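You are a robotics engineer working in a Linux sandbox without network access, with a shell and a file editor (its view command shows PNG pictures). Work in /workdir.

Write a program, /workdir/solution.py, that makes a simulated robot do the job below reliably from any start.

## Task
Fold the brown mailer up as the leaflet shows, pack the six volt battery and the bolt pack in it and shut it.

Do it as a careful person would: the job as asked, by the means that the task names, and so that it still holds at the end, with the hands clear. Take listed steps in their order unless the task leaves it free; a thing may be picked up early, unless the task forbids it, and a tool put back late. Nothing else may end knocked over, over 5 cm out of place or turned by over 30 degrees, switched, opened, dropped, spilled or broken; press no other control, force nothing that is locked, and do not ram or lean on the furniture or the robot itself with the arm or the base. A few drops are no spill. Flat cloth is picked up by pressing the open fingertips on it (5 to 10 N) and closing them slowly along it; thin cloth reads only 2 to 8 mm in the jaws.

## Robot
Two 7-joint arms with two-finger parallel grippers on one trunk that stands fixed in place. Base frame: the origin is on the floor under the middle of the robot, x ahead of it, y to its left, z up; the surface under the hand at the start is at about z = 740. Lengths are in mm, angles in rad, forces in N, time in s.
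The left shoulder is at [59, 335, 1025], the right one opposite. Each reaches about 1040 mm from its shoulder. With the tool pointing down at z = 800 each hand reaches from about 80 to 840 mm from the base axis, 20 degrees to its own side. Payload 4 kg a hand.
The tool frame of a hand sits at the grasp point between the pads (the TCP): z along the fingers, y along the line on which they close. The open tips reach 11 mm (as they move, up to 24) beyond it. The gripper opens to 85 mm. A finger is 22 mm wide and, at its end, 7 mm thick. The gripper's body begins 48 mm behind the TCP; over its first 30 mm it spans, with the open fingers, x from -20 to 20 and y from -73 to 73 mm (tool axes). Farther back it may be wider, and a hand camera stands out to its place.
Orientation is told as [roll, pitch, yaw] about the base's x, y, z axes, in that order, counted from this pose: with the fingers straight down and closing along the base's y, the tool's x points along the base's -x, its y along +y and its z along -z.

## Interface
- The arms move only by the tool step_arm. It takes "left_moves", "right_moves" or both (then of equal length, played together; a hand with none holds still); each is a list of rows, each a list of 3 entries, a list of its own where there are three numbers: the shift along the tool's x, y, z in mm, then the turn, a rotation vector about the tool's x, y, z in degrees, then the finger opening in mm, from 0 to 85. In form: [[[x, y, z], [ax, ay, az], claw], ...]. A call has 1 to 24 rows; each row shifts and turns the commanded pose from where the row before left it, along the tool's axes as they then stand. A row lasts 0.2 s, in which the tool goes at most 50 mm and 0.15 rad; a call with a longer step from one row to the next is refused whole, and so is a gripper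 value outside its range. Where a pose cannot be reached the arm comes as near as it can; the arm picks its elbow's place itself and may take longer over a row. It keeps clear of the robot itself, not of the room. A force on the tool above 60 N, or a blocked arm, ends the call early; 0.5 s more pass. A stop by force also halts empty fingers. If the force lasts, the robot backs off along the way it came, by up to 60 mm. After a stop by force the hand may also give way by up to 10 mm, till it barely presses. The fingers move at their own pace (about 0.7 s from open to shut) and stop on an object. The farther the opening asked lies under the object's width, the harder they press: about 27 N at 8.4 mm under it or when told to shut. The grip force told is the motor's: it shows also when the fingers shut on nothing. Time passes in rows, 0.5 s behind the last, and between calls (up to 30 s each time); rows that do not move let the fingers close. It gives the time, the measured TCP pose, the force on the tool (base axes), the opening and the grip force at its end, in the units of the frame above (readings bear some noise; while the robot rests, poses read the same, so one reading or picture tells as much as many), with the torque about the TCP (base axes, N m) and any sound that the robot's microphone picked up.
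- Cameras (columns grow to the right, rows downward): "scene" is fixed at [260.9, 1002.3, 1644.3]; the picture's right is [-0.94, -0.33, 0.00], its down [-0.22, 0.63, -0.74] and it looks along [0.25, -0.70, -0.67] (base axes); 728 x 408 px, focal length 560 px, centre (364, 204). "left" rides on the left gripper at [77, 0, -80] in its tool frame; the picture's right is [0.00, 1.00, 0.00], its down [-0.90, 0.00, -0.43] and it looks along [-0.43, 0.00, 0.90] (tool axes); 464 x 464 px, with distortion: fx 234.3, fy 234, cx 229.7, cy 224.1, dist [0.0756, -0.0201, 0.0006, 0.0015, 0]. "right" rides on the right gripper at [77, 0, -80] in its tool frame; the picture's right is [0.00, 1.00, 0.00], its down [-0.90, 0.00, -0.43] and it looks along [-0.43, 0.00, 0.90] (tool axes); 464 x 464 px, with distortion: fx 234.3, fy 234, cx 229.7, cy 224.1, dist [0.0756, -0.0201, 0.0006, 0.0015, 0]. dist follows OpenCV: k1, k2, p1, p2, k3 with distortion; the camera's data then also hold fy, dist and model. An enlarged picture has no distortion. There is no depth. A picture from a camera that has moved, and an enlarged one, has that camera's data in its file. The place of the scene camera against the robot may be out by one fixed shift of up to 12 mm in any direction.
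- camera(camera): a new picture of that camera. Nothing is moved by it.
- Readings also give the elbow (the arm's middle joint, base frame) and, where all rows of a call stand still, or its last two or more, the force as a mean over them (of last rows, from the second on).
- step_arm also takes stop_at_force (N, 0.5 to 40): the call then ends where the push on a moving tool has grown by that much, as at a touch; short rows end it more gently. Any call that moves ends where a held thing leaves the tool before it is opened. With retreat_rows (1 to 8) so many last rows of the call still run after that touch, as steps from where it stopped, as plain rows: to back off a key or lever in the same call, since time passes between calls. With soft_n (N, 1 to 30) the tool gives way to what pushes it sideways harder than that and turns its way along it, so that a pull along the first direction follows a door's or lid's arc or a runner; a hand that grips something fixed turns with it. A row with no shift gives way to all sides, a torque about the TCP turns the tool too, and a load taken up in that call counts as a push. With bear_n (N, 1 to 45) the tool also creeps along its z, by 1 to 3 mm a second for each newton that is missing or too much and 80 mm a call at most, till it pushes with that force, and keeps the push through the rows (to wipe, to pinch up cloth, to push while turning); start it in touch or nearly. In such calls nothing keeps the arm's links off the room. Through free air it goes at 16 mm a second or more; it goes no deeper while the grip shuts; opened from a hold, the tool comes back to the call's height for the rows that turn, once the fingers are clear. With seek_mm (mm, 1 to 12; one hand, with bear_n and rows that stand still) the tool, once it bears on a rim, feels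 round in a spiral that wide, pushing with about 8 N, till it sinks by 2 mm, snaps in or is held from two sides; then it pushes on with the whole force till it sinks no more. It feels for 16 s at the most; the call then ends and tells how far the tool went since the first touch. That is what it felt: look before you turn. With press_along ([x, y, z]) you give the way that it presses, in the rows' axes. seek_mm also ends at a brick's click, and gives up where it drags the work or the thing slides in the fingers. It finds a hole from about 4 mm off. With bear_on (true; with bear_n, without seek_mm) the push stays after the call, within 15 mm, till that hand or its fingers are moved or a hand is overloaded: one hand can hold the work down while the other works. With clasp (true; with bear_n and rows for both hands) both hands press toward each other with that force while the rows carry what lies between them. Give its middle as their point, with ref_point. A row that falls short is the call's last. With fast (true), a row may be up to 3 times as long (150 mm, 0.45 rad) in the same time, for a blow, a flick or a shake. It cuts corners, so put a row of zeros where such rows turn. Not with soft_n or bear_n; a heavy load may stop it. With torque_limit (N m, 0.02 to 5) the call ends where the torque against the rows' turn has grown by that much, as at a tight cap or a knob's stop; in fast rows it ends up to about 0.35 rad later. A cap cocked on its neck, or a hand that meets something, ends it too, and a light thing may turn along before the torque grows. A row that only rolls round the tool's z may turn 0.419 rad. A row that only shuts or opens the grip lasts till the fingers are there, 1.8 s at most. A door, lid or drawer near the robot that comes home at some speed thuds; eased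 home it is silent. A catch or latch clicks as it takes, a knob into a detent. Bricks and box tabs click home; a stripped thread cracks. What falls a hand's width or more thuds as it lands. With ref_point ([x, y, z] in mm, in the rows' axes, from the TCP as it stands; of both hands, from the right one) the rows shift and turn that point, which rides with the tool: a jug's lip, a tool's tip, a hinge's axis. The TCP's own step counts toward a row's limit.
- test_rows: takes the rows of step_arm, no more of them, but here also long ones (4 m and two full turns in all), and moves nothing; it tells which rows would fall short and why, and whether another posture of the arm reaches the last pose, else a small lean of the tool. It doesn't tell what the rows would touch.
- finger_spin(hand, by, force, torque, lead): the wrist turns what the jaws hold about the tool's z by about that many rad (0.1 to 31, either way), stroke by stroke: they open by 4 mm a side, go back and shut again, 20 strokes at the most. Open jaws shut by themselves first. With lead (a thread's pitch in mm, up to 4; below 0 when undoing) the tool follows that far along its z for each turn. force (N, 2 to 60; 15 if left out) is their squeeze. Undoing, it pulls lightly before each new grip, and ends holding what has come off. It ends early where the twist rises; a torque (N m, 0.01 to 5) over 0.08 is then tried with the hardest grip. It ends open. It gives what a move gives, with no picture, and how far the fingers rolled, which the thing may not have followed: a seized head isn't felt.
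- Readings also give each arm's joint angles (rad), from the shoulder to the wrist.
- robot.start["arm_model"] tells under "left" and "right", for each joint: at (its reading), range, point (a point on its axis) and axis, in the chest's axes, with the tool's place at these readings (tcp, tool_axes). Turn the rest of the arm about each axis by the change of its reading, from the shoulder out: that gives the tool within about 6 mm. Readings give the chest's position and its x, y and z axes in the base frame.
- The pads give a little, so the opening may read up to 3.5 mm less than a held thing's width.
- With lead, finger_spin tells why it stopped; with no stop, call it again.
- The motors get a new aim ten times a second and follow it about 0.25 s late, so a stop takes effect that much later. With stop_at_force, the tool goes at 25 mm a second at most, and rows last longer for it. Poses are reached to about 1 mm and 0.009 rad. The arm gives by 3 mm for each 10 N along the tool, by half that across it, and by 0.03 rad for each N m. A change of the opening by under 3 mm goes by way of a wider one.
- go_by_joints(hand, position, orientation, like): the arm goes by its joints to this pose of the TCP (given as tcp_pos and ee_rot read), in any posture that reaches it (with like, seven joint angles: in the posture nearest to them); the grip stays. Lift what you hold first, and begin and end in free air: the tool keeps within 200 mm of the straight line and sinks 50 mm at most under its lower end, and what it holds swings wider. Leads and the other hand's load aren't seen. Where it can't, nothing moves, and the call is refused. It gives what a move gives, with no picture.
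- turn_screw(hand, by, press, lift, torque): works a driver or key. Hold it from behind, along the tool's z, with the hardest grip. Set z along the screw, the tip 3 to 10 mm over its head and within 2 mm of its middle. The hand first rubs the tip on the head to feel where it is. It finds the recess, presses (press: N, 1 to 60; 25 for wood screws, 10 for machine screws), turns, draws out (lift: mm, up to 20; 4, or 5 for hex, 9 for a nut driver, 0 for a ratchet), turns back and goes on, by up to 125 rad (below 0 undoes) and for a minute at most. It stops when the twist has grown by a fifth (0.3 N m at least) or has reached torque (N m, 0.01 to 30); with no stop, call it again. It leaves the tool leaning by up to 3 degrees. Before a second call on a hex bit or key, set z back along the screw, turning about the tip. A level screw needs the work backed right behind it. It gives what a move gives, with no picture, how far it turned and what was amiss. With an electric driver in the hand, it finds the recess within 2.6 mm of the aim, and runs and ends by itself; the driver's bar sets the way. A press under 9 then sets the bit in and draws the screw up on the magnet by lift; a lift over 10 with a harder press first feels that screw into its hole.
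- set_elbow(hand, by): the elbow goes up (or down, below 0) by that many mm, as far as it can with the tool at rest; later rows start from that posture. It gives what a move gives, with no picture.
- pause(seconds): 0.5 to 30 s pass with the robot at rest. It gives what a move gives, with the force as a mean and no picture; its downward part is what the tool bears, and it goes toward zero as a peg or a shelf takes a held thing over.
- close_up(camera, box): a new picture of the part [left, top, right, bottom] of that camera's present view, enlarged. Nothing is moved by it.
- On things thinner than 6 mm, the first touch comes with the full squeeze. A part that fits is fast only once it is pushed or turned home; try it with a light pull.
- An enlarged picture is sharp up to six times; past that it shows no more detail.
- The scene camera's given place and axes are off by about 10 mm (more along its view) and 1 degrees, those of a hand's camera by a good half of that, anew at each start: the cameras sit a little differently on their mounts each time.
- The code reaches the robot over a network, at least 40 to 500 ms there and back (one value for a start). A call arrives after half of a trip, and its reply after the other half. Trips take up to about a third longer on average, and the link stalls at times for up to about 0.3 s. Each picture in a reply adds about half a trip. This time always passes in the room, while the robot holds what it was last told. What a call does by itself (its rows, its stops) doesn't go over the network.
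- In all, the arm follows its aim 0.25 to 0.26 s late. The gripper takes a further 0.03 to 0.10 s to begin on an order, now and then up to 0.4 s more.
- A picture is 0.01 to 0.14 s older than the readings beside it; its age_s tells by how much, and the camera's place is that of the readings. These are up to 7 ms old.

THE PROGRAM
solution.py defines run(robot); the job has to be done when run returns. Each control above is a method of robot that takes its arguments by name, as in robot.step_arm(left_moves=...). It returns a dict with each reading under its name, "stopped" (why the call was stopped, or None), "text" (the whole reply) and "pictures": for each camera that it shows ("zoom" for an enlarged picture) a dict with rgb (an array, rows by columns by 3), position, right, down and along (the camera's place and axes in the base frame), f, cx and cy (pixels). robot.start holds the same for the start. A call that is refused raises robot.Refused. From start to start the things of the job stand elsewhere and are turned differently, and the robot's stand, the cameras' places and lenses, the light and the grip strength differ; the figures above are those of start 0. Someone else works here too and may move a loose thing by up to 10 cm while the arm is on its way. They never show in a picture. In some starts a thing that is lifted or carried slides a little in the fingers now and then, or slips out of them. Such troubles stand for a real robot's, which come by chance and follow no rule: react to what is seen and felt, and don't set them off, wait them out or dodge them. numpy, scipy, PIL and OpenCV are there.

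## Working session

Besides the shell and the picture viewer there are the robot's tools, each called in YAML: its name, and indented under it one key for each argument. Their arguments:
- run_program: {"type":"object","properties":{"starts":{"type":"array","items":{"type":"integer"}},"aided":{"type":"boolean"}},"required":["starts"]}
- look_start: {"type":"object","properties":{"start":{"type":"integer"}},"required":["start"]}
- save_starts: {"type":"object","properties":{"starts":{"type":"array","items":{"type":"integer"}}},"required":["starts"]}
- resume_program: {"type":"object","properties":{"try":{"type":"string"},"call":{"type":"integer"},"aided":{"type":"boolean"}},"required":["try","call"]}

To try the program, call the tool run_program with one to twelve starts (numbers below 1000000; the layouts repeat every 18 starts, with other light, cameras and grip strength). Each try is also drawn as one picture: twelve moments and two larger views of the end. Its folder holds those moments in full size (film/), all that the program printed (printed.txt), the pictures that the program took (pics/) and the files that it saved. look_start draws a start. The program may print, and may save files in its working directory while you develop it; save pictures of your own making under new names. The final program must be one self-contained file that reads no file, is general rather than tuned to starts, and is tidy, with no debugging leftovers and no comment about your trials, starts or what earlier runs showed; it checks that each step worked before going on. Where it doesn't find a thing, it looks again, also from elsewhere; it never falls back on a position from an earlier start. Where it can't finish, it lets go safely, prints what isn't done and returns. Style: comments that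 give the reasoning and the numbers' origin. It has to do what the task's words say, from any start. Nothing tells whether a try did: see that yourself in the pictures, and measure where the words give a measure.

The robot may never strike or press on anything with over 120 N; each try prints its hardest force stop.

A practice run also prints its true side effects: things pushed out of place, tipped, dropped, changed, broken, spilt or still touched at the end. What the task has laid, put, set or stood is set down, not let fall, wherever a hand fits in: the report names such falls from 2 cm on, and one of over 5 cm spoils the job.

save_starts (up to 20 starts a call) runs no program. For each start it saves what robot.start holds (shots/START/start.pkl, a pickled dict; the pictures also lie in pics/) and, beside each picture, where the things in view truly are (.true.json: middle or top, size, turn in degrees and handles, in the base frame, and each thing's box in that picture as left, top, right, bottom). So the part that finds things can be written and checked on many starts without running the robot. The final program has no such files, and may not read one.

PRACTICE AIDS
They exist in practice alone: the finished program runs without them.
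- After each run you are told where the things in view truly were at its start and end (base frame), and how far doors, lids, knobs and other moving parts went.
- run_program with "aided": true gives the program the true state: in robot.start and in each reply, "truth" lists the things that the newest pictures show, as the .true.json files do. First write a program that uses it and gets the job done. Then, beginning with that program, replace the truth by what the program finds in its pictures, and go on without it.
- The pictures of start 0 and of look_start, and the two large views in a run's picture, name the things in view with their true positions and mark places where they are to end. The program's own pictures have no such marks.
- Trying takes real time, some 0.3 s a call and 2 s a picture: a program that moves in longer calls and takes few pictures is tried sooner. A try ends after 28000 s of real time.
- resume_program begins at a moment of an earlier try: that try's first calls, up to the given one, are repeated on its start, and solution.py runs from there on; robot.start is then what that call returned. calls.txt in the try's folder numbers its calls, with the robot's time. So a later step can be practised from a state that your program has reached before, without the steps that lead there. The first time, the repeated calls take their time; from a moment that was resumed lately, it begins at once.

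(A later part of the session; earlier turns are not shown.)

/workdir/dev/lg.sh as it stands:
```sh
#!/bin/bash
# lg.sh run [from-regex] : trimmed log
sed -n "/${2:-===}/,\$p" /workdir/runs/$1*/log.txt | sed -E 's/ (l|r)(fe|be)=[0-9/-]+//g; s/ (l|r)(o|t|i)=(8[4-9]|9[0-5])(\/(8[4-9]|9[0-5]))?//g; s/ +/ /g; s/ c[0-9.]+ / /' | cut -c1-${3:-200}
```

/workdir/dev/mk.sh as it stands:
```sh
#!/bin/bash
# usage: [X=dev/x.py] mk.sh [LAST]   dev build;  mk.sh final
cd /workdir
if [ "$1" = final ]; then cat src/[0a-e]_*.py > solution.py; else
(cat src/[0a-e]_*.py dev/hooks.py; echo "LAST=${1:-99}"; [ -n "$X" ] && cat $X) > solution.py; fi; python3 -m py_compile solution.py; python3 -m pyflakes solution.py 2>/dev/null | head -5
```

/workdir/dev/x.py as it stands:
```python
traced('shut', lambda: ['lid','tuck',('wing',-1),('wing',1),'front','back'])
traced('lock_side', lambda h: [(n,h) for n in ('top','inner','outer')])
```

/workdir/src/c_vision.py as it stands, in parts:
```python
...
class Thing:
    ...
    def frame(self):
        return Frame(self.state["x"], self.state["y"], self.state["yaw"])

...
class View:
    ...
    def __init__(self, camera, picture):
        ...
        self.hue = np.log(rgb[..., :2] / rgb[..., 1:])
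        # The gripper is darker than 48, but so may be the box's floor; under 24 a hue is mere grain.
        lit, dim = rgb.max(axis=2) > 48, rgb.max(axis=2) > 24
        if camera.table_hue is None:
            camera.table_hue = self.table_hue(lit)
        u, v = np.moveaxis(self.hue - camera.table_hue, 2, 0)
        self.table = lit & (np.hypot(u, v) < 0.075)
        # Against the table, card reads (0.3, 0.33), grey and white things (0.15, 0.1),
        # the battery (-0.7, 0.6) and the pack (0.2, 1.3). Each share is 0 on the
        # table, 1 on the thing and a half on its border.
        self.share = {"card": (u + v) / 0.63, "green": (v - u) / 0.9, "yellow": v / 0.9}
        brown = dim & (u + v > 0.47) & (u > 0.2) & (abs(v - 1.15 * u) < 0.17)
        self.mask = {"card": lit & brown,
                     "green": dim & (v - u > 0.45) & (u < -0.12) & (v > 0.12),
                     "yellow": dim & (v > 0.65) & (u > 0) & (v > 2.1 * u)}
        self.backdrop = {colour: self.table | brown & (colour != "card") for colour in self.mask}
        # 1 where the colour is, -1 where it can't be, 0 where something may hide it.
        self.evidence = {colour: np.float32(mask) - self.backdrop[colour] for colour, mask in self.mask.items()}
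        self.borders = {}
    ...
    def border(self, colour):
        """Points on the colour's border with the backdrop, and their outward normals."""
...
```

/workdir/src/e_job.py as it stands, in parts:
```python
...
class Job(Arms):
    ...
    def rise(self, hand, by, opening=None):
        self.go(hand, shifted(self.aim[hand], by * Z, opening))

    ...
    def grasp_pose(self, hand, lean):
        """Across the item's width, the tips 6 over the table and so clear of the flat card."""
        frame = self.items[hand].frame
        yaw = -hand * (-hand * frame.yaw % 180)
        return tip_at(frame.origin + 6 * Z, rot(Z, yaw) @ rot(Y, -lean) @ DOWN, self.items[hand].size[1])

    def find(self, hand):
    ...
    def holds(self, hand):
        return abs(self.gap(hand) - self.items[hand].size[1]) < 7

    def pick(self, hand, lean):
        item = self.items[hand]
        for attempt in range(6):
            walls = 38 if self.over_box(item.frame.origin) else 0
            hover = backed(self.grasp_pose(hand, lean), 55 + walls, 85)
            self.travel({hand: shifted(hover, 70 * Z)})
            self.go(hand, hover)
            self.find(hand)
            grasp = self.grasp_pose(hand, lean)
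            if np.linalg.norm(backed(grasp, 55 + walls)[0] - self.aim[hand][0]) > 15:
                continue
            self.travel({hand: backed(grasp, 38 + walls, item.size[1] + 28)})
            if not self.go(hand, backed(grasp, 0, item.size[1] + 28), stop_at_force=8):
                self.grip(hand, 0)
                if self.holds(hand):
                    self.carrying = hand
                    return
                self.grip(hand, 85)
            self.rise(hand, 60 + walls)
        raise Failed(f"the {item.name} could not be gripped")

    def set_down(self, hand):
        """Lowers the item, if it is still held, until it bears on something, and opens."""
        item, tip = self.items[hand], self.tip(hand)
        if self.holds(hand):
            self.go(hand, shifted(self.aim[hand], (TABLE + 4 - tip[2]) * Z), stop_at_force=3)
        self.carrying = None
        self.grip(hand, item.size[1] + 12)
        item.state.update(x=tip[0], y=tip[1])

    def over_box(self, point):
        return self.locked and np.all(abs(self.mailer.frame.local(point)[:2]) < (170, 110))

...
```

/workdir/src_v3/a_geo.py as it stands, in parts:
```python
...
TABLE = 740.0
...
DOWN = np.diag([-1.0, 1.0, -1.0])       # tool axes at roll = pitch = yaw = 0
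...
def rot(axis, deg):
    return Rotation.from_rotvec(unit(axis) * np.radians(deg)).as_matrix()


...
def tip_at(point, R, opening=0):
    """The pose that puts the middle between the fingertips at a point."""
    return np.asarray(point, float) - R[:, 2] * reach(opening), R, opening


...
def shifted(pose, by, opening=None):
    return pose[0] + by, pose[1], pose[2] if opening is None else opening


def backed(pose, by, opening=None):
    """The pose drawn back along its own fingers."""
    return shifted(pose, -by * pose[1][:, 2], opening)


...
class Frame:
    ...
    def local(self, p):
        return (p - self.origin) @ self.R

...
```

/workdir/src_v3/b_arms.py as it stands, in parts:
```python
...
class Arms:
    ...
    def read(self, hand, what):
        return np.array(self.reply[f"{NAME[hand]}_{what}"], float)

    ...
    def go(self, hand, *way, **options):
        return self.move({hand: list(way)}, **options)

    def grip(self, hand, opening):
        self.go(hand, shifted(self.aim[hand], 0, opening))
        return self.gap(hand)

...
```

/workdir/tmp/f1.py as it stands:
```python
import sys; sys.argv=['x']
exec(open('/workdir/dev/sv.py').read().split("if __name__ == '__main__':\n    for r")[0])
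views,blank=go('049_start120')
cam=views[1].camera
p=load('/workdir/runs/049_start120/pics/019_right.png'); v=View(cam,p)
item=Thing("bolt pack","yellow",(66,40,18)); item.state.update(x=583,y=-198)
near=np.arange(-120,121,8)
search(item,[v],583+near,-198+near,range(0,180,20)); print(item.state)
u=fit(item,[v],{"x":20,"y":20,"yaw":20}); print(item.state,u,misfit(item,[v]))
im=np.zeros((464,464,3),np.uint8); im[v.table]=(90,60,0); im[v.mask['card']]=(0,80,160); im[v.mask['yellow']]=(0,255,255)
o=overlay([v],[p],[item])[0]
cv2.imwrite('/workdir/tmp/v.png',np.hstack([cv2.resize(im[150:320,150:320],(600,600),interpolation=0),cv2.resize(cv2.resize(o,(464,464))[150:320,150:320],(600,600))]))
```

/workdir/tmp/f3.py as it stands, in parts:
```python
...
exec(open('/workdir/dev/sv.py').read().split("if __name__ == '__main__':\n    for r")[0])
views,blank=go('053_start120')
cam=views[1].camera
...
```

View /workdir/tmp/v.png

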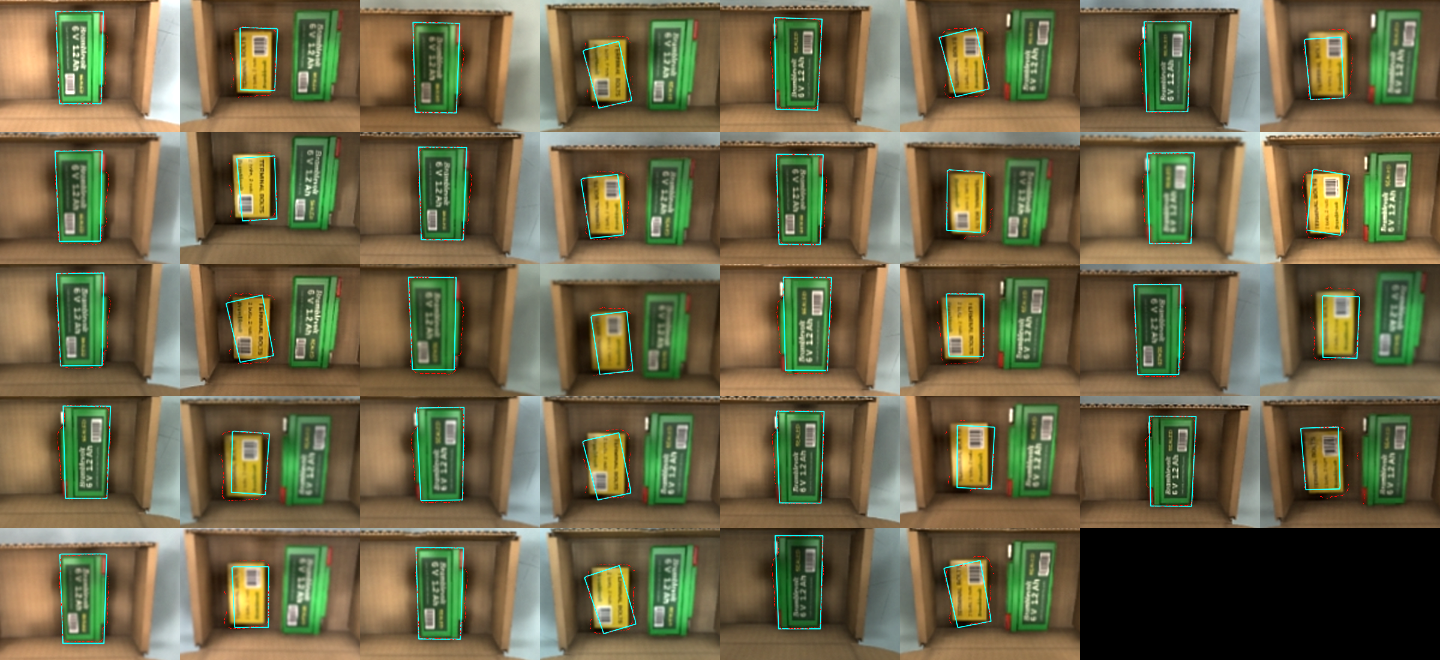

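```bash
cd /workdir; python3 - <<'E'
def sub(f,a,b):
    s=open(f).read(); assert s.count(a)==1,(f,a,s.count(a)); open(f,'w').write(s.replace(a,b))
C,J='src/c_vision.py','src/e_job.py'
sub(C,'"yellow": v / 0.9}','"yellow": (v - 1.1 * u) / 0.56}')
sub(C,'''Each share is 0 on the
        # table, 1 on the thing and a half on its border.''','''Each share is 0 on the
        # thing's backdrop and a half on its border.''')
E
python3 dev/ins.py 047 048 049 053 | awk 'NF>3'; sed -i 's/053_start120/049_start120/' tmp/f1.py; python3 tmp/f1.py | tail -1 | cut -c1-400
```

```text
047_start13  | True w49 mf0.00 u0.9 yaw1 | True w40 mf0.01 u1.7 yaw-1
047_start14  | True w49 mf0.01 u0.9 yaw1 | True w40 mf0.02 u1.8 yaw1
047_start16  | True w49 mf0.00 u1.0 yaw-2 | True w40 mf0.01 u1.6 yaw-1
047_start25  | True w49 mf0.00 u1.0 yaw-0 | True w40 mf0.01 u1.8 yaw-0
047_start33  | True w49 mf0.00 u0.9 yaw2 | True w40 mf0.00 u1.8 yaw3
048_start21  | True w49 mf0.00 u0.9 yaw2 | True w40 mf0.05 u1.8 yaw-1
048_start38  | True w49 mf0.00 u0.9 yaw1 | True w40 mf0.01 u1.9 yaw1
048_start43  | True w49 mf0.00 u1.0 yaw2 | True w40 mf0.00 u2.0 yaw6
049_start108  | True w49 mf0.00 u0.9 yaw-1 | True w40 mf0.01 u1.7 yaw-3
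049_start112  | True w49 mf0.00 u0.9 yaw1 | True w40 mf0.04 u1.9 yaw1
049_start114  | True w49 mf0.00 u0.8 yaw2 | True w40 mf0.02 u1.8 yaw1
049_start117  | True w49 mf0.00 u0.9 yaw1 | True w40 mf0.05 u1.8 yaw0
049_start118  | True w49 mf0.00 u0.9 yaw1 | True w40 mf0.03 u2.0 yaw-2
049_start119  | True w49 mf0.00 u0.9 yaw2 | True w40 mf0.01 u2.0 yaw11
049_start125  | True w49 mf0.00 u0.9 yaw0 | True w40 mf0.00 u1.7 yaw1
053_start120  | True w49 mf0.00 u1.0 yaw2 | True w40 mf0.05 u1.8 yaw3
053_start127  | True w49 mf0.01 u1.0 yaw2 | True w40 mf0.01 u1.9 yaw1
053_start128  | True w49 mf0.01 u0.9 yaw0 | True w40 mf0.01 u2.1 yaw10
053_start133  | True w49 mf0.00 u0.9 yaw-1 | True w40 mf0.06 u2.2 yaw4
{'x': np.float64(583.7405956416001), 'y': np.float64(-198.4982015627003), 'yaw': np.float64(75.02489740754439), 'z': 0.0, 'pitch': 0.0} {'x': np.float64(0.21343189850092684), 'y': np.float64(0.2732581517092743), 'yaw': np.float64(0.521921768112936)} 0.15381019167835436
```

```bash
cd /workdir; python3 - <<'E'
def sub(f,a,b):
    s=open(f).read(); assert s.count(a)==1,(f,a,s.count(a)); open(f,'w').write(s.replace(a,b))
C,J='src/c_vision.py','src/e_job.py'
sub(J,'''        frame = self.items[hand].frame
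        yaw = -hand * (-hand * frame.yaw % 180)
        return tip_at(frame.origin + 6 * Z, rot(Z, yaw) @ rot(Y, -lean) @ DOWN, self.items[hand].size[1])
''','''        item, box = self.items[hand], self.mailer.frame
        yaw = -hand * ((15 - hand * item.frame.yaw) % 180 - 15)
        point, R = item.frame.origin + 6 * Z, rot(Z, yaw) @ rot(Y, -lean) @ DOWN
        if self.over_box(point):
            # The knuckles would land on the side wall, so the hand leans away from it.
            x = box.local(point)[0]
            point, R = point + 6 * Z, rot(box.R @ Y, 12 * np.sign(x * (abs(x) - 90))) @ R
        return tip_at(point, R, item.size[1])
''')
sub(J,'''            walls = 38 if self.over_box(item.frame.origin) else 0
''','''            # At the box the hand stays higher, and opens less for want of room.
            walls, room = (38, 16) if self.over_box(item.frame.origin) else (0, 28)
''')
sub(J,'38 + walls, item.size[1] + 28)','38 + walls, item.size[1] + room)')
sub(J,'grasp, 0, item.size[1] + 28)','grasp, 0, item.size[1] + room)')
sub(J,'''                self.grip(hand, 85)
            self.rise(hand, 60 + walls)''','''                self.grip(hand, item.size[1] + room)
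            self.go(hand, backed(self.aim[hand], 60 + walls))''')
sub(J,'''        item, tip = self.items[hand], self.tip(hand)
        if self.holds(hand):
            self.go(hand, shifted(self.aim[hand], (TABLE + 4 - tip[2]) * Z), stop_at_force=3)
        self.carrying = None
        self.grip(hand, item.size[1] + 12)
        item.state.update(x=tip[0], y=tip[1])
''','''        if self.holds(hand):
            self.go(hand, shifted(self.aim[hand], (TABLE + 4 - self.tip(hand)[2]) * Z), stop_at_force=3)
        self.release(hand, 12)
''')
sub(J,'''    def set_down(self, hand):
''','''    def release(self, hand, room):
        item, tip = self.items[hand], self.tip(hand)
        item.state.update(x=tip[0], y=tip[1])
        self.carrying = None
        self.grip(hand, item.size[1] + room)

    def set_down(self, hand):
''')
sub(J,'''        self.carrying = None
        self.grip(hand, item.size[1] + 8)
''','''        self.release(hand, 8)
''')
E
cat > dev/x_repick.py <<'E'
_li2 = Job.lies_inside; _N = {}
def li2(j, h):
    r = _li2(j, h); _N[h] = _N.get(h, 0) + 1
    return r and _N[h] > 2
Job.lies_inside = li2
E
X=dev/x_repick.py dev/mk.sh 11
```

```text
(no output)
```

run_program:
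  starts: [127]
  aided: true

```text
start 127: the program ran to its end; ended at 658 s after 406 calls; force stops 0; side effects: none; picture: runs/054_start127/film.png
truly, at the start (base frame, mm): brown mailer middle [454.0, -105.0, 741.0], turned -161.0 degrees; six volt battery middle [381.0, 178.0, 752.0], turned 3.0 degrees; brown mailer inside top [455.0, -108.0, 743.0], turned -161.0 degrees; bolt pack middle [555.0, -489.0, 749.0], turned 43.0 degrees; brown mailer tuck flap middle [539.0, -347.0, 741.0], turned to -0.0 degrees (shut 90.0, open 0.0); brown mailer lid middle [512.0, -269.0, 741.0], turned to -0.0 degrees (shut 90.0, open 0.0); brown mailer right lid wing middle [410.0, -304.0, 741.0], turned to 0.0 degrees (shut 90.0, open 0.0); brown mailer left front ear middle [533.0, 15.0, 741.0], turned to -0.0 degrees (shut 90.0, open 0.0); brown mailer left lid wing middle [613.0, -234.0, 741.0], turned to 0.0 degrees (shut 90.0, open 0.0); brown mailer front wall middle [425.0, -22.0, 741.0], turned to 0.0 degrees (shut 90.0, open 0.0); brown mailer back wall middle [483.0, -188.0, 741.0], turned to -0.0 degrees (shut 90.0, open 0.0); brown mailer left outer wall middle [574.0, -63.0, 741.0], turned to -0.0 degrees (shut 90.0, open 0.0); brown mailer right front ear middle [318.0, -60.0, 741.0], turned to -0.0 degrees (shut 90.0, open 0.0); brown mailer right back ear middle [375.0, -224.0, 741.0], turned to 0.0 degrees (shut 90.0, open 0.0); brown mailer left wall top middle [610.0, -50.0, 741.0], turned to 0.0 degrees (shut 90.0, open 0.0); brown mailer left back ear middle [590.0, -149.0, 741.0], turned to 0.0 degrees (shut 90.0, open 0.0)
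truly, at the end (base frame, mm): brown mailer middle [485.0, -10.0, 741.0], turned -91.0 degrees; six volt battery middle [489.0, 16.0, 755.0], turned 0.0 degrees; brown mailer inside top [489.0, -10.0, 743.0], turned -91.0 degrees; bolt pack middle [488.0, -53.0, 752.0], turned 176.0 degrees; brown mailer right lid wing middle [545.0, -118.0, 862.0], turned to 0.1 degrees (shut 90.0, open 0.0); brown mailer left lid wing middle [547.0, 97.0, 861.0], turned to 1.2 degrees (shut 90.0, open 0.0); brown mailer right wall top middle [484.0, -100.0, 809.0], turned to 91.8 degrees (shut 90.0, open 0.0); brown mailer left wall top middle [486.0, 81.0, 809.0], turned to 91.9 degrees (shut 90.0, open 0.0); brown mailer left outer wall middle [486.0, 84.0, 776.0], turned to 89.6 degrees (shut 90.0, open 0.0); brown mailer right outer wall middle [484.0, -103.0, 776.0], turned to 89.6 degrees (shut 90.0, open 0.0); brown mailer tuck flap middle [551.0, -11.0, 944.0], turned to 0.2 degrees (shut 90.0, open 0.0); brown mailer left inner wall middle [486.0, 77.0, 776.0], turned to 87.5 degrees (shut 90.0, open 0.0); brown mailer right inner wall middle [484.0, -96.0, 776.0], turned to 87.6 degrees (shut 90.0, open 0.0); brown mailer right back ear middle [516.0, -100.0, 776.0], turned to 89.7 degrees (shut 90.0, open 0.0); brown mailer left back ear middle [518.0, 80.0, 776.0], turned to 89.5 degrees (shut 90.0, open 0.0); brown mailer lid middle [546.0, -10.0, 862.0], turned to 0.8 degrees (shut 90.0, open 0.0)
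truly, parts that move: brown mailer tuck flap turns from 90 (shut) to 0 (open) degrees: -0 at the start, -0 to 0.2 on the way, 0.2 at the end; brown mailer lid turns from 90 (shut) to 0 (open) degrees: -0 at the start, -0 to 8.4 on the way, 0.8 at the end; brown mailer right lid wing turns from 90 (shut) to 0 (open) degrees: 0 at the start, 0 to 0.2 on the way, 0.1 at the end; brown mailer left front ear turns from 90 (shut) to 0 (open) degrees: -0 at the start, -24 to 157.6 on the way, 89.5 at the end; brown mailer left lid wing turns from 90 (shut) to 0 (open) degrees: 0 at the start, 0 to 2.1 on the way, 1.2 at the end; brown mailer front wall turns from 90 (shut) to 0 (open) degrees: 0 at the start, 0 to 145.3 on the way, 89.5 at the end; brown mailer back wall turns from 90 (shut) to 0 (open) degrees: -0 at the start, -0.3 to 150.5 on the way, 86.1 at the end; brown mailer left outer wall turns from 90 (shut) to 0 (open) degrees: -0 at the start, -2.3 to 90.4 on the way, 89.6 at the end
packing the battery: the battery does not lie well in the box
packing the bolt pack: the bolt pack does not lie well in the box
Not done: folding the left wing, folding the right wing, shutting the lid.
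```

```bash
cd /workdir; dev/lg.sh 054_start127 '=== 9' 140 | grep -v '\] *\. \(inspect\|let_go\|watch\|lies\)' | grep -v "look \(insp\|lies\)" | sed -n '16,80p' | grep -v "^$" | cut -c1-150 | head -64
```

```text
[302 518s] . pack l F[ 0.3 0.4 -0.2] g57.7 tip[-17.3 -12. 140.4] 
[308 522s] inside True (97, 49, 24) [-23.7 2.8 0. ] -89 mf0.00 (array([-26.2, 2.2, 15. ]), 0.0, 0)
[308 522s] FAILED packing the battery Failed('the battery does not lie well in the box') 
[318 531s] inside True (97, 49, 24) [-24.2 2.7 0. ] -90 mf0.01 (array([-26.3, 2.3, 15. ]), 0.0, 0)
[319 534s] . pick l F[ 0.1 -0.8 0.3] g85.3 tip[ 2.2 -14.9 177.4] 
[320 536s] . pick l F[-1. -0.5 0.1] g85.3 tip[ -0.1 -13.1 114.7] 
[321 536s] find battery (97, 49, 24) [503.2 16.9 -2.4] [17.2 -0.1 -2.4]
[322 538s] . pick l F[-0.8 0.1 0.4] g85.3 tip[ -8.5 4. 183.6] 
[323 539s] . pick l F[ 0.6 -0.2 -1.2] g85.3 tip[ -8.2 6.9 110. ] 
[324 539s] find battery (97, 49, 24) [498.4 14.8 -0.2] [12.4 -2.2 -0.2]
[325 541s] . pick l F[ 0.5 0.2 -0.5] g65.5 tip[-8.2 4.6 90.7] 
[326 545s] . pick l F[-1. 0. -0.7] g65.5 tip[-21. 15.7 14.5] 
[327 546s] . grip l F[ 0.4 -0.9 0. ] g52.7 tip[-21.6 16.6 12.5] 
[328 548s] . pack l F[-0.9 -0.6 -2.5] g52.7 tip[-23.5 16.5 104.9] 
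[329 549s] . pack l F[-0.4 -1.6 -3.2] g52.7 tip[-204.1 -9.6 102.1] 
[332 549s] look pack mf0.000 [483.2 -9.6 -90.5] err[ 1.2 -0.5 -0.5] tilt0 F=90/90 B=86/86
[333 549s] slip [-12.7 0.8] (array([ -0. , -13.7, 2.9]), 12)
[334 552s] . pack l F[-0.4 -0.4 -2.4] g52.7 tip[-26.8 12.5 93. ] 
[335 556s] STOP pack in row 4 (left hand): the force on the tool changed by as much as was asked; the c
[335 556s] . pack l F[ 0.3 0.4 -1.7] g52.7 tip[-25.2 19.5 15.4] 
[336 557s] . grip l F[-0.8 0.2 -0.2] g56.6 tip[-25.5 20.8 16.1] 
[337 558s] . pack l F[ 0.9 0.4 -0.6] g56.6 tip[-12.3 -1.8 146.9] 
[343 562s] inside True (97, 49, 24) [-22.3 2.3 0. ] 90 mf0.01 (array([-24.4, 2.1, 15. ]), -1.0, 0)
[343 562s] === 10 packing the bolt pack
[344 567s] . pick r F[-1. -0.9 0. ] g85.2 tip[472.7 83.2 142. ] 
[345 568s] . pick r F[-0.3 -0.2 0.9] g85.2 tip[477.8 85.4 72. ] 
[346 568s] find bolt pack (66, 40, 18) [ 555.4 -489.2 43.2] [ 0.4 -0.2 0.2]
[347 569s] . pick r F[-0.6 -0.4 -0.7] g68.5 tip[473. 82.9 49.9] 
[348 572s] . pick r F[ 0.1 0.7 -0.3] g68.1 tip[475.5 76.5 11.9] 
[349 573s] . grip r F[ 0.5 -0.2 0.2] g40.2 tip[476.4 76.4 7.1] 
[350 574s] . pack r F[-0.2 0.3 -0.7] g40.2 tip[475.6 75.7 18.7] 
[351 578s] . pack r F[-0.7 -0.1 -0.3] g40.2 tip[215. 0.3 15.3] 
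[352 579s] . pack r F[-0.7 0.8 0.1] g40.2 tip[199.7 -9.1 103.7] 
[355 579s] look pack mf0.000 [486. -9.2 -90.7] err[ 1. 0.2 -0.1] tilt0 F=89/90 B=86/86 tuck=-3/0
[356 579s] slip [1.8 1.9] (array([ 0.1, 1.2, -3.7]), 2)
[357 582s] . pack r F[-0.2 0. 0.4] g40.2 tip[44.1 -2.8 85.8] 
[358 586s] STOP pack in row 4 (right hand): the force on the tool changed by as much as was asked; the 
[358 586s] . pack r F[ 0.4 -0.6 1. ] g40.2 tip[42. 8. 20.6] 
[359 587s] . grip r F[-0.3 0.4 -0.2] g48.3 tip[41.7 7.8 21.7] 
[360 588s] . pack r F[0.6 0.3 0.2] g48.3 tip[ 10.4 -9.7 144.6] 
[366 593s] inside True (66, 40, 18) [41.3 9. 0. ] -89 mf0.03 (array([44.6, 8.3, 12. ]), 179.0, 0)
[366 593s] FAILED packing the bolt pack Failed('the bolt pack does not lie well in the box') 
[376 600s] inside True (66, 40, 18) [40.5 13. 0. ] 89 mf0.00 (array([44.5, 8.4, 12. ]), 179.0, 0)
[377 603s] . pick r F[0. 0.3 0.8] g84.8 tip[ 17.4 1.4 180.5] 
[378 604s] . pick r F[-0.4 0.7 0.1] g84.8 tip[ 18.3 -3.7 111.8] 
[379 604s] find bolt pack (66, 40, 18) [496.1 -56.2 2.1] [ 2.1 -2.2 3.1]
[380 606s] . pick r F[ 0.6 -0.9 0.3] g56.1 tip[30.8 -0.9 91. ] 
[381 610s] STOP pick in row 2 (right hand): the force on the tool changed by as much as was asked; the 
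[381 610s] . pick r F[-0.8 -0.2 0.8] g56.1 tip[46. 7.4 20. ] 
[382 611s] . pick r F[-0.6 0.1 0.3] g56.1 tip[ 30.7 -4.6 114.6] 
[383 612s] . pick r F[ 0.5 -0.8 -1.2] g84.9 tip[ 25.6 -3.2 183.1] 
[384 613s] . pick r F[ 0.5 0.4 -0.1] g84.9 tip[ 23.6 -5.3 112.9] 
[385 613s] find bolt pack (66, 40, 18) [495.8 -56.5 3.5] [ 1.8 -2.5 4.5]
[386 614s] . pick r F[-0.2 0.2 -0.2] g56.2 tip[31.9 -0.3 88.7] 
[387 618s] . pick r F[-0.2 1. 4.7] g56.2 tip[43.9 10.6 18.3] 
[388 619s] . grip r F[ 1.1 -1.9 6.5] g40.7 tip[44.6 11. 15.8] 
[389 620s] . pack r F[-0.3 0. -1.7] g40.7 tip[ 45.7 10.9 108. ] 
[390 623s] . pack r F[ 0.1 0.3 -0.2] g40.7 tip[201.1 -7.2 101.9] 
[393 623s] look pack mf0.000 [485.9 -9.7 -90.9] err[ 0.9 -0. -0.3] tilt0 F=88/90 B=86/86
[394 623s] slip [-0.2 -0.8] (array([-1.3, -1.6, -3.9]), 12)
[395 626s] . pack r F[-0.4 -0.1 -1.1] g40.7 tip[40. -1. 86.6] 
[396 630s] STOP pack in row 4 (right hand): the force on the tool changed by as much as was asked; the 
[396 630s] . pack r F[-0.6 -0.2 0.6] g40.7 tip[42.9 4.7 16.7] 
[397 631s] . grip r F[-0.5 -0.4 0. ] g48.5 tip[42.6 4.5 17.9] 
```

```bash
cd /workdir; dev/mk.sh
```

```text
(no output)
```

run_program:
  starts: [129,130,131,132,134,136,138,139,140,141,142,143]

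```text
start 129: the program ran to its end; ended at 769 s after 437 calls; force stops 0; side effects: none; picture: runs/055_start129/film.png
truly, at the start (base frame, mm): brown mailer middle [446.0, 52.0, 741.0], turned -104.0 degrees; six volt battery middle [625.0, 312.0, 752.0], turned 91.0 degrees; brown mailer inside top [450.0, 51.0, 743.0], turned -104.0 degrees; bolt pack middle [345.0, -230.0, 749.0], turned 114.0 degrees; brown mailer right back ear middle [502.0, -79.0, 741.0], turned to 0.0 degrees (shut 90.0, open 0.0); brown mailer right lid wing middle [588.0, -94.0, 741.0], turned to 0.0 degrees (shut 90.0, open 0.0); brown mailer right outer wall middle [415.0, -72.0, 741.0], turned to -0.0 degrees (shut 90.0, open 0.0); brown mailer right wall top middle [405.0, -108.0, 741.0], turned to 0.0 degrees (shut 90.0, open 0.0); brown mailer right inner wall middle [396.0, -143.0, 741.0], turned to 0.0 degrees (shut 90.0, open 0.0); brown mailer back wall middle [531.0, 31.0, 741.0], turned to -0.0 degrees (shut 90.0, open 0.0); brown mailer left inner wall middle [495.0, 248.0, 741.0], turned to 0.0 degrees (shut 90.0, open 0.0); brown mailer lid middle [615.0, 10.0, 741.0], turned to -0.0 degrees (shut 90.0, open 0.0); brown mailer left wall top middle [486.0, 212.0, 741.0], turned to 0.0 degrees (shut 90.0, open 0.0); brown mailer left outer wall middle [477.0, 176.0, 741.0], turned to -0.0 degrees (shut 90.0, open 0.0); brown mailer left front ear middle [389.0, 184.0, 741.0], turned to -0.0 degrees (shut 90.0, open 0.0); brown mailer left back ear middle [557.0, 141.0, 741.0], turned to 0.0 degrees (shut 90.0, open 0.0)
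truly, at the end (base frame, mm): brown mailer middle [493.0, -6.0, 741.0], turned -89.0 degrees; brown mailer left wall top middle [491.0, 85.0, 809.0], turned to 91.6 degrees (shut 90.0, open 0.0); brown mailer right wall top middle [495.0, -96.0, 809.0], turned to 92.1 degrees (shut 90.0, open 0.0); brown mailer left outer wall middle [491.0, 88.0, 776.0], turned to 89.6 degrees (shut 90.0, open 0.0); brown mailer right outer wall middle [495.0, -99.0, 776.0], turned to 89.6 degrees (shut 90.0, open 0.0); brown mailer left inner wall middle [492.0, 81.0, 776.0], turned to 87.8 degrees (shut 90.0, open 0.0); brown mailer right inner wall middle [495.0, -92.0, 776.0], turned to 87.3 degrees (shut 90.0, open 0.0); brown mailer left lid wing middle [493.0, 74.0, 782.0], turned to 94.8 degrees (shut 90.0, open 0.0); brown mailer lid middle [493.0, -6.0, 807.0], turned to 91.3 degrees (shut 90.0, open 0.0); brown mailer back wall middle [546.0, -5.0, 776.0], turned to 91.1 degrees (shut 90.0, open 0.0); brown mailer tuck flap middle [442.0, -6.0, 774.0], turned to 88.3 degrees (shut 90.0, open 0.0); brown mailer front wall middle [439.0, -7.0, 775.0], turned to 89.1 degrees (shut 90.0, open 0.0); leaflet middle [835.0, -60.0, 873.0], turned -91.0 degrees; masking tape middle [860.0, -440.0, 752.0], turned -78.0 degrees; sticky notes middle [850.0, 490.0, 745.0], turned -99.0 degrees
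truly, parts that move: brown mailer right back ear turns from 90 (shut) to 0 (open) degrees: 0 at the start, -44.1 to 157.8 on the way, 89.9 at the end; brown mailer right lid wing turns from 90 (shut) to 0 (open) degrees: 0 at the start, 0 to 162.1 on the way, 94.4 at the end; brown mailer right outer wall turns from 90 (shut) to 0 (open) degrees: -0 at the start, -0 to 90.4 on the way, 89.6 at the end; brown mailer right wall top turns from 90 (shut) to 0 (open) degrees: 0 at the start, 0 to 98.3 on the way, 92.1 at the end; brown mailer right inner wall turns from 90 (shut) to 0 (open) degrees: 0 at the start, 0 to 108.9 on the way, 87.3 at the end; brown mailer back wall turns from 90 (shut) to 0 (open) degrees: -0 at the start, -0.3 to 152 on the way, 91.1 at the end; brown mailer left inner wall turns from 90 (shut) to 0 (open) degrees: 0 at the start, 0 to 107.7 on the way, 87.8 at the end; brown mailer lid turns from 90 (shut) to 0 (open) degrees: -0 at the start, -4.8 to 91.4 on the way, 91.3 at the end
The mailer is folded, packed and shut.

start 130: the program ran to its end; ended at 703 s after 435 calls; force stops 0; side effects: none; picture: runs/055_start130/film.png
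truly, at the start (base frame, mm): brown mailer middle [511.0, -87.0, 741.0], turned 104.0 degrees; six volt battery middle [596.0, 203.0, 752.0], turned 3.0 degrees; brown mailer inside top [508.0, -88.0, 743.0], turned 104.0 degrees; bolt pack middle [591.0, -408.0, 749.0], turned 173.0 degrees; brown mailer left inner wall middle [560.0, -282.0, 741.0], turned to 0.0 degrees (shut 90.0, open 0.0); brown mailer left wall top middle [551.0, -247.0, 741.0], turned to 0.0 degrees (shut 90.0, open 0.0); brown mailer left back ear middle [455.0, -218.0, 741.0], turned to 0.0 degrees (shut 90.0, open 0.0); brown mailer left outer wall middle [542.0, -211.0, 741.0], turned to -0.0 degrees (shut 90.0, open 0.0); brown mailer left lid wing middle [368.0, -232.0, 741.0], turned to 0.0 degrees (shut 90.0, open 0.0); brown mailer right inner wall middle [463.0, 109.0, 741.0], turned to 0.0 degrees (shut 90.0, open 0.0); brown mailer right wall top middle [472.0, 73.0, 741.0], turned to 0.0 degrees (shut 90.0, open 0.0); brown mailer right outer wall middle [481.0, 37.0, 741.0], turned to -0.0 degrees (shut 90.0, open 0.0); brown mailer left front ear middle [623.0, -177.0, 741.0], turned to -0.0 degrees (shut 90.0, open 0.0); brown mailer right back ear middle [400.0, 3.0, 741.0], turned to 0.0 degrees (shut 90.0, open 0.0); brown mailer back wall middle [426.0, -108.0, 741.0], turned to -0.0 degrees (shut 90.0, open 0.0); brown mailer right front ear middle [568.0, 45.0, 741.0], turned to -0.0 degrees (shut 90.0, open 0.0)
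truly, at the end (base frame, mm): brown mailer middle [499.0, -3.0, 741.0], turned -85.0 degrees; brown mailer right wall top middle [506.0, -93.0, 810.0], turned to 88.4 degrees (shut 90.0, open 0.0); brown mailer left wall top middle [491.0, 87.0, 810.0], turned to 86.2 degrees (shut 90.0, open 0.0); brown mailer right outer wall middle [506.0, -96.0, 776.0], turned to 89.6 degrees (shut 90.0, open 0.0); brown mailer left outer wall middle [491.0, 91.0, 776.0], turned to 89.6 degrees (shut 90.0, open 0.0); brown mailer right inner wall middle [505.0, -89.0, 776.0], turned to 91.0 degrees (shut 90.0, open 0.0); brown mailer left inner wall middle [492.0, 83.0, 777.0], turned to 93.2 degrees (shut 90.0, open 0.0); brown mailer left lid wing middle [494.0, 78.0, 782.0], turned to 93.3 degrees (shut 90.0, open 0.0); brown mailer left front ear middle [461.0, 85.0, 774.0], turned to 89.5 degrees (shut 90.0, open 0.0); brown mailer lid middle [499.0, -3.0, 807.0], turned to 91.3 degrees (shut 90.0, open 0.0); brown mailer tuck flap middle [447.0, -7.0, 775.0], turned to 88.3 degrees (shut 90.0, open 0.0); brown mailer front wall middle [444.0, -7.0, 775.0], turned to 89.1 degrees (shut 90.0, open 0.0); brown mailer back wall middle [552.0, 2.0, 776.0], turned to 91.1 degrees (shut 90.0, open 0.0); leaflet middle [813.0, -38.0, 873.0], turned -88.0 degrees; sticky notes middle [850.0, 340.0, 745.0], turned -99.0 degrees
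truly, parts that move: brown mailer left inner wall turns from 90 (shut) to 0 (open) degrees: 0 at the start, 0 to 110.1 on the way, 93.2 at the end; brown mailer left wall top turns from 90 (shut) to 0 (open) degrees: 0 at the start, -0.9 to 97.2 on the way, 86.2 at the end; brown mailer left back ear turns from 90 (shut) to 0 (open) degrees: 0 at the start, -37.6 to 158.6 on the way, 89.5 at the end; brown mailer left outer wall turns from 90 (shut) to 0 (open) degrees: -0 at the start, -3.1 to 90.4 on the way, 89.6 at the end; brown mailer left lid wing turns from 90 (shut) to 0 (open) degrees: 0 at the start, 0 to 161.5 on the way, 93.3 at the end; brown mailer right inner wall turns from 90 (shut) to 0 (open) degrees: 0 at the start, 0 to 110.3 on the way, 91 at the end; brown mailer right wall top turns from 90 (shut) to 0 (open) degrees: 0 at the start, 0 to 96.4 on the way, 88.4 at the end; brown mailer right outer wall turns from 90 (shut) to 0 (open) degrees: -0 at the start, -0.1 to 90.4 on the way, 89.6 at the end
The mailer is folded, packed and shut.

start 131: the program ran to its end; ended at 774 s after 449 calls; force stops 0; side effects: none; picture: runs/055_start131/film.png
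truly, at the start (base frame, mm): brown mailer middle [347.0, 9.0, 741.0], turned -78.0 degrees; six volt battery middle [414.0, 269.0, 752.0], turned -146.0 degrees; brown mailer inside top [351.0, 9.0, 743.0], turned -78.0 degrees; bolt pack middle [532.0, -317.0, 749.0], turned 25.0 degrees; brown mailer left lid wing middle [496.0, 149.0, 741.0], turned to 0.0 degrees (shut 90.0, open 0.0); brown mailer right back ear middle [455.0, -85.0, 741.0], turned to 0.0 degrees (shut 90.0, open 0.0); brown mailer right inner wall middle [388.0, -189.0, 741.0], turned to 0.0 degrees (shut 90.0, open 0.0); brown mailer left back ear middle [409.0, 138.0, 741.0], turned to 0.0 degrees (shut 90.0, open 0.0); brown mailer right lid wing middle [539.0, -61.0, 741.0], turned to 0.0 degrees (shut 90.0, open 0.0); brown mailer right wall top middle [381.0, -153.0, 741.0], turned to 0.0 degrees (shut 90.0, open 0.0); brown mailer right outer wall middle [373.0, -116.0, 741.0], turned to -0.0 degrees (shut 90.0, open 0.0); brown mailer tuck flap middle [599.0, 61.0, 741.0], turned to -0.0 degrees (shut 90.0, open 0.0); brown mailer lid middle [518.0, 44.0, 741.0], turned to -0.0 degrees (shut 90.0, open 0.0); brown mailer left inner wall middle [306.0, 206.0, 741.0], turned to 0.0 degrees (shut 90.0, open 0.0); brown mailer left wall top middle [313.0, 170.0, 741.0], turned to 0.0 degrees (shut 90.0, open 0.0); brown mailer left outer wall middle [321.0, 133.0, 741.0], turned to -0.0 degrees (shut 90.0, open 0.0)
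truly, at the end (base frame, mm): brown mailer middle [455.0, -5.0, 741.0], turned -88.0 degrees; brown mailer right wall top middle [457.0, -95.0, 809.0], turned to 92.0 degrees (shut 90.0, open 0.0); brown mailer left wall top middle [452.0, 86.0, 809.0], turned to 91.3 degrees (shut 90.0, open 0.0); brown mailer left outer wall middle [452.0, 89.0, 776.0], turned to 89.6 degrees (shut 90.0, open 0.0); brown mailer right outer wall middle [457.0, -98.0, 776.0], turned to 89.6 degrees (shut 90.0, open 0.0); brown mailer right front ear middle [427.0, -95.0, 774.0], turned to 90.0 degrees (shut 90.0, open 0.0); brown mailer left inner wall middle [452.0, 82.0, 776.0], turned to 88.1 degrees (shut 90.0, open 0.0); brown mailer right inner wall middle [457.0, -91.0, 776.0], turned to 87.3 degrees (shut 90.0, open 0.0); brown mailer right lid wing middle [459.0, -86.0, 782.0], turned to 90.6 degrees (shut 90.0, open 0.0); brown mailer lid middle [455.0, -5.0, 807.0], turned to 91.3 degrees (shut 90.0, open 0.0); brown mailer back wall middle [508.0, -3.0, 776.0], turned to 91.1 degrees (shut 90.0, open 0.0); brown mailer tuck flap middle [403.0, -6.0, 774.0], turned to 88.3 degrees (shut 90.0, open 0.0); brown mailer front wall middle [400.0, -6.0, 775.0], turned to 89.1 degrees (shut 90.0, open 0.0); leaflet middle [764.0, 44.0, 873.0], turned -97.0 degrees; sticky notes middle [800.0, 390.0, 745.0], turned -99.0 degrees
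truly, parts that move: brown mailer left lid wing turns from 90 (shut) to 0 (open) degrees: 0 at the start, 0 to 160.9 on the way, 93.3 at the end; brown mailer right back ear turns from 90 (shut) to 0 (open) degrees: 0 at the start, -39.5 to 157.5 on the way, 90 at the end; brown mailer right inner wall turns from 90 (shut) to 0 (open) degrees: 0 at the start, 0 to 110 on the way, 87.3 at the end; brown mailer left back ear turns from 90 (shut) to 0 (open) degrees: 0 at the start, -39.5 to 159.2 on the way, 89.5 at the end; brown mailer right lid wing turns from 90 (shut) to 0 (open) degrees: 0 at the start, 0 to 163.4 on the way, 90.6 at the end; brown mailer right wall top turns from 90 (shut) to 0 (open) degrees: 0 at the start, 0 to 97.9 on the way, 92 at the end; brown mailer right outer wall turns from 90 (shut) to 0 (open) degrees: -0 at the start, -0 to 90.4 on the way, 89.6 at the end; brown mailer tuck flap turns from 90 (shut) to 0 (open) degrees: -0 at the start, -0 to 115.1 on the way, 88.3 at the end
The mailer is folded, packed and shut.

start 132: the program ran to its end; ended at 714 s after 454 calls; force stops 0; side effects: none; picture: runs/055_start132/film.png
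truly, at the start (base frame, mm): brown mailer middle [406.0, 18.0, 741.0], turned -91.0 degrees; six volt battery middle [580.0, 339.0, 752.0], turned -140.0 degrees; brown mailer inside top [410.0, 18.0, 743.0], turned -91.0 degrees; bolt pack middle [452.0, -278.0, 749.0], turned -20.0 degrees; brown mailer right back ear middle [490.0, -97.0, 741.0], turned to 0.0 degrees (shut 90.0, open 0.0); brown mailer right lid wing middle [578.0, -92.0, 741.0], turned to 0.0 degrees (shut 90.0, open 0.0); brown mailer right inner wall middle [402.0, -183.0, 741.0], turned to 0.0 degrees (shut 90.0, open 0.0); brown mailer right wall top middle [403.0, -146.0, 741.0], turned to 0.0 degrees (shut 90.0, open 0.0); brown mailer right outer wall middle [403.0, -109.0, 741.0], turned to -0.0 degrees (shut 90.0, open 0.0); brown mailer left wall top middle [409.0, 183.0, 741.0], turned to 0.0 degrees (shut 90.0, open 0.0); brown mailer left outer wall middle [408.0, 146.0, 741.0], turned to -0.0 degrees (shut 90.0, open 0.0); brown mailer left inner wall middle [410.0, 220.0, 741.0], turned to 0.0 degrees (shut 90.0, open 0.0); brown mailer left back ear middle [495.0, 131.0, 741.0], turned to 0.0 degrees (shut 90.0, open 0.0); brown mailer left front ear middle [322.0, 134.0, 741.0], turned to -0.0 degrees (shut 90.0, open 0.0); brown mailer back wall middle [494.0, 17.0, 741.0], turned to -0.0 degrees (shut 90.0, open 0.0); brown mailer lid middle [580.0, 15.0, 741.0], turned to -0.0 degrees (shut 90.0, open 0.0)
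truly, at the end (base frame, mm): brown mailer middle [482.0, -8.0, 741.0], turned -89.0 degrees; brown mailer left wall top middle [480.0, 82.0, 810.0], turned to 89.1 degrees (shut 90.0, open 0.0); brown mailer right wall top middle [484.0, -98.0, 809.0], turned to 92.3 degrees (shut 90.0, open 0.0); brown mailer left outer wall middle [480.0, 85.0, 776.0], turned to 89.6 degrees (shut 90.0, open 0.0); brown mailer right outer wall middle [484.0, -102.0, 776.0], turned to 89.6 degrees (shut 90.0, open 0.0); brown mailer left inner wall middle [480.0, 78.0, 776.0], turned to 90.2 degrees (shut 90.0, open 0.0); brown mailer right front ear middle [452.0, -99.0, 775.0], turned to 89.8 degrees (shut 90.0, open 0.0); brown mailer left front ear middle [449.0, 81.0, 775.0], turned to 89.5 degrees (shut 90.0, open 0.0); brown mailer right inner wall middle [484.0, -95.0, 776.0], turned to 87.1 degrees (shut 90.0, open 0.0); brown mailer left lid wing middle [482.0, 72.0, 782.0], turned to 95.1 degrees (shut 90.0, open 0.0); brown mailer lid middle [482.0, -8.0, 807.0], turned to 91.3 degrees (shut 90.0, open 0.0); brown mailer back wall middle [535.0, -7.0, 776.0], turned to 91.1 degrees (shut 90.0, open 0.0); brown mailer tuck flap middle [430.0, -9.0, 774.0], turned to 88.2 degrees (shut 90.0, open 0.0); brown mailer front wall middle [427.0, -9.0, 775.0], turned to 87.5 degrees (shut 90.0, open 0.0); leaflet middle [797.0, -52.0, 873.0], turned -104.0 degrees
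truly, parts that move: brown mailer right back ear turns from 90 (shut) to 0 (open) degrees: 0 at the start, -41.9 to 155.4 on the way, 89.7 at the end; brown mailer right lid wing turns from 90 (shut) to 0 (open) degrees: 0 at the start, 0 to 165.1 on the way, 95.8 at the end; brown mailer right inner wall turns from 90 (shut) to 0 (open) degrees: 0 at the start, 0 to 105 on the way, 87.1 at the end; brown mailer right wall top turns from 90 (shut) to 0 (open) degrees: 0 at the start, 0 to 99.2 on the way, 92.3 at the end; brown mailer right outer wall turns from 90 (shut) to 0 (open) degrees: -0 at the start, -0 to 90.4 on the way, 89.6 at the end; brown mailer left wall top turns from 90 (shut) to 0 (open) degrees: 0 at the start, -0.8 to 98.6 on the way, 89.1 at the end; brown mailer left outer wall turns from 90 (shut) to 0 (open) degrees: -0 at the start, -2.7 to 90.4 on the way, 89.6 at the end; brown mailer left inner wall turns from 90 (shut) to 0 (open) degrees: 0 at the start, 0 to 109.8 on the way, 90.2 at the end
packing the battery: stopped in row 2 (left hand): the held thing left the tool; the commanded pose is now the measured one
The mailer is folded, packed and shut.

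start 134: the program ran to its end; ended at 733 s after 439 calls; force stops 0; side effects: none; picture: runs/055_start134/film.png
truly, at the start (base frame, mm): brown mailer middle [535.0, -88.0, 741.0], turned 94.0 degrees; six volt battery middle [382.0, 199.0, 752.0], turned 78.0 degrees; brown mailer inside top [531.0, -88.0, 743.0], turned 94.0 degrees; bolt pack middle [440.0, -371.0, 749.0], turned 16.0 degrees; brown mailer right wall top middle [523.0, 76.0, 741.0], turned to 0.0 degrees (shut 90.0, open 0.0); brown mailer right inner wall middle [520.0, 113.0, 741.0], turned to 0.0 degrees (shut 90.0, open 0.0); brown mailer right outer wall middle [526.0, 39.0, 741.0], turned to -0.0 degrees (shut 90.0, open 0.0); brown mailer left inner wall middle [550.0, -289.0, 741.0], turned to 0.0 degrees (shut 90.0, open 0.0); brown mailer right front ear middle [613.0, 32.0, 741.0], turned to -0.0 degrees (shut 90.0, open 0.0); brown mailer right back ear middle [441.0, 19.0, 741.0], turned to 0.0 degrees (shut 90.0, open 0.0); brown mailer left wall top middle [548.0, -252.0, 741.0], turned to 0.0 degrees (shut 90.0, open 0.0); brown mailer left outer wall middle [545.0, -215.0, 741.0], turned to -0.0 degrees (shut 90.0, open 0.0); leaflet middle [779.0, -35.0, 873.0], turned -79.0 degrees; brown mailer front wall middle [623.0, -81.0, 741.0], turned to 0.0 degrees (shut 90.0, open 0.0); brown mailer right lid wing middle [354.0, 6.0, 741.0], turned to 0.0 degrees (shut 90.0, open 0.0); brown mailer back wall middle [447.0, -95.0, 741.0], turned to -0.0 degrees (shut 90.0, open 0.0)
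truly, at the end (base frame, mm): brown mailer middle [447.0, -13.0, 741.0], turned -90.0 degrees; brown mailer left wall top middle [447.0, 77.0, 810.0], turned to 87.7 degrees (shut 90.0, open 0.0); brown mailer right wall top middle [446.0, -104.0, 809.0], turned to 92.6 degrees (shut 90.0, open 0.0); brown mailer left outer wall middle [447.0, 80.0, 776.0], turned to 89.6 degrees (shut 90.0, open 0.0); brown mailer right outer wall middle [446.0, -107.0, 776.0], turned to 89.6 degrees (shut 90.0, open 0.0); brown mailer left inner wall middle [447.0, 73.0, 776.0], turned to 91.7 degrees (shut 90.0, open 0.0); brown mailer right inner wall middle [447.0, -100.0, 776.0], turned to 86.8 degrees (shut 90.0, open 0.0); brown mailer right lid wing middle [448.0, -94.0, 782.0], turned to 93.7 degrees (shut 90.0, open 0.0); brown mailer lid middle [447.0, -13.0, 807.0], turned to 91.4 degrees (shut 90.0, open 0.0); brown mailer tuck flap middle [395.0, -13.0, 774.0], turned to 88.3 degrees (shut 90.0, open 0.0); brown mailer front wall middle [392.0, -13.0, 775.0], turned to 89.2 degrees (shut 90.0, open 0.0); brown mailer back wall middle [500.0, -14.0, 776.0], turned to 91.1 degrees (shut 90.0, open 0.0); leaflet middle [779.0, -35.0, 873.0], turned -79.0 degrees; sticky notes middle [850.0, 390.0, 745.0], turned -99.0 degrees
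truly, parts that move: brown mailer right wall top turns from 90 (shut) to 0 (open) degrees: 0 at the start, -0.1 to 98.4 on the way, 92.6 at the end; brown mailer right inner wall turns from 90 (shut) to 0 (open) degrees: 0 at the start, -0.1 to 109.9 on the way, 86.8 at the end; brown mailer right outer wall turns from 90 (shut) to 0 (open) degrees: -0 at the start, -0 to 90.4 on the way, 89.6 at the end; brown mailer left inner wall turns from 90 (shut) to 0 (open) degrees: 0 at the start, 0 to 110.4 on the way, 91.7 at the end; brown mailer right front ear turns from 90 (shut) to 0 (open) degrees: -0 at the start, -25.6 to 156.9 on the way, 89.8 at the end; brown mailer right back ear turns from 90 (shut) to 0 (open) degrees: 0 at the start, -46.9 to 159.7 on the way, 90 at the end; brown mailer left wall top turns from 90 (shut) to 0 (open) degrees: 0 at the start, -0.9 to 98.4 on the way, 87.7 at the end; brown mailer left outer wall turns from 90 (shut) to 0 (open) degrees: -0 at the start, -3.4 to 90.4 on the way, 89.6 at the end
The mailer is folded, packed and shut.

start 136: the program ran to its end; ended at 697 s after 447 calls; force stops 0; side effects: none; picture: runs/055_start136/film.png
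truly, at the start (base frame, mm): brown mailer middle [431.0, 26.0, 741.0], turned -78.0 degrees; six volt battery middle [589.0, 290.0, 752.0], turned -129.0 degrees; brown mailer inside top [435.0, 26.0, 743.0], turned -78.0 degrees; bolt pack middle [550.0, -287.0, 749.0], turned 13.0 degrees; brown mailer right inner wall middle [472.0, -172.0, 741.0], turned to 0.0 degrees (shut 90.0, open 0.0); brown mailer right wall top middle [465.0, -136.0, 741.0], turned to 0.0 degrees (shut 90.0, open 0.0); brown mailer right outer wall middle [457.0, -99.0, 741.0], turned to -0.0 degrees (shut 90.0, open 0.0); brown mailer right back ear middle [539.0, -68.0, 741.0], turned to 0.0 degrees (shut 90.0, open 0.0); brown mailer right front ear middle [369.0, -104.0, 741.0], turned to -0.0 degrees (shut 90.0, open 0.0); brown mailer left inner wall middle [390.0, 223.0, 741.0], turned to 0.0 degrees (shut 90.0, open 0.0); brown mailer left wall top middle [397.0, 187.0, 741.0], turned to 0.0 degrees (shut 90.0, open 0.0); brown mailer left back ear middle [492.0, 155.0, 741.0], turned to 0.0 degrees (shut 90.0, open 0.0); brown mailer left outer wall middle [405.0, 150.0, 741.0], turned to -0.0 degrees (shut 90.0, open 0.0); brown mailer left lid wing middle [580.0, 166.0, 741.0], turned to 0.0 degrees (shut 90.0, open 0.0); brown mailer right lid wing middle [623.0, -44.0, 741.0], turned to 0.0 degrees (shut 90.0, open 0.0); brown mailer left front ear middle [323.0, 119.0, 741.0], turned to -0.0 degrees (shut 90.0, open 0.0)
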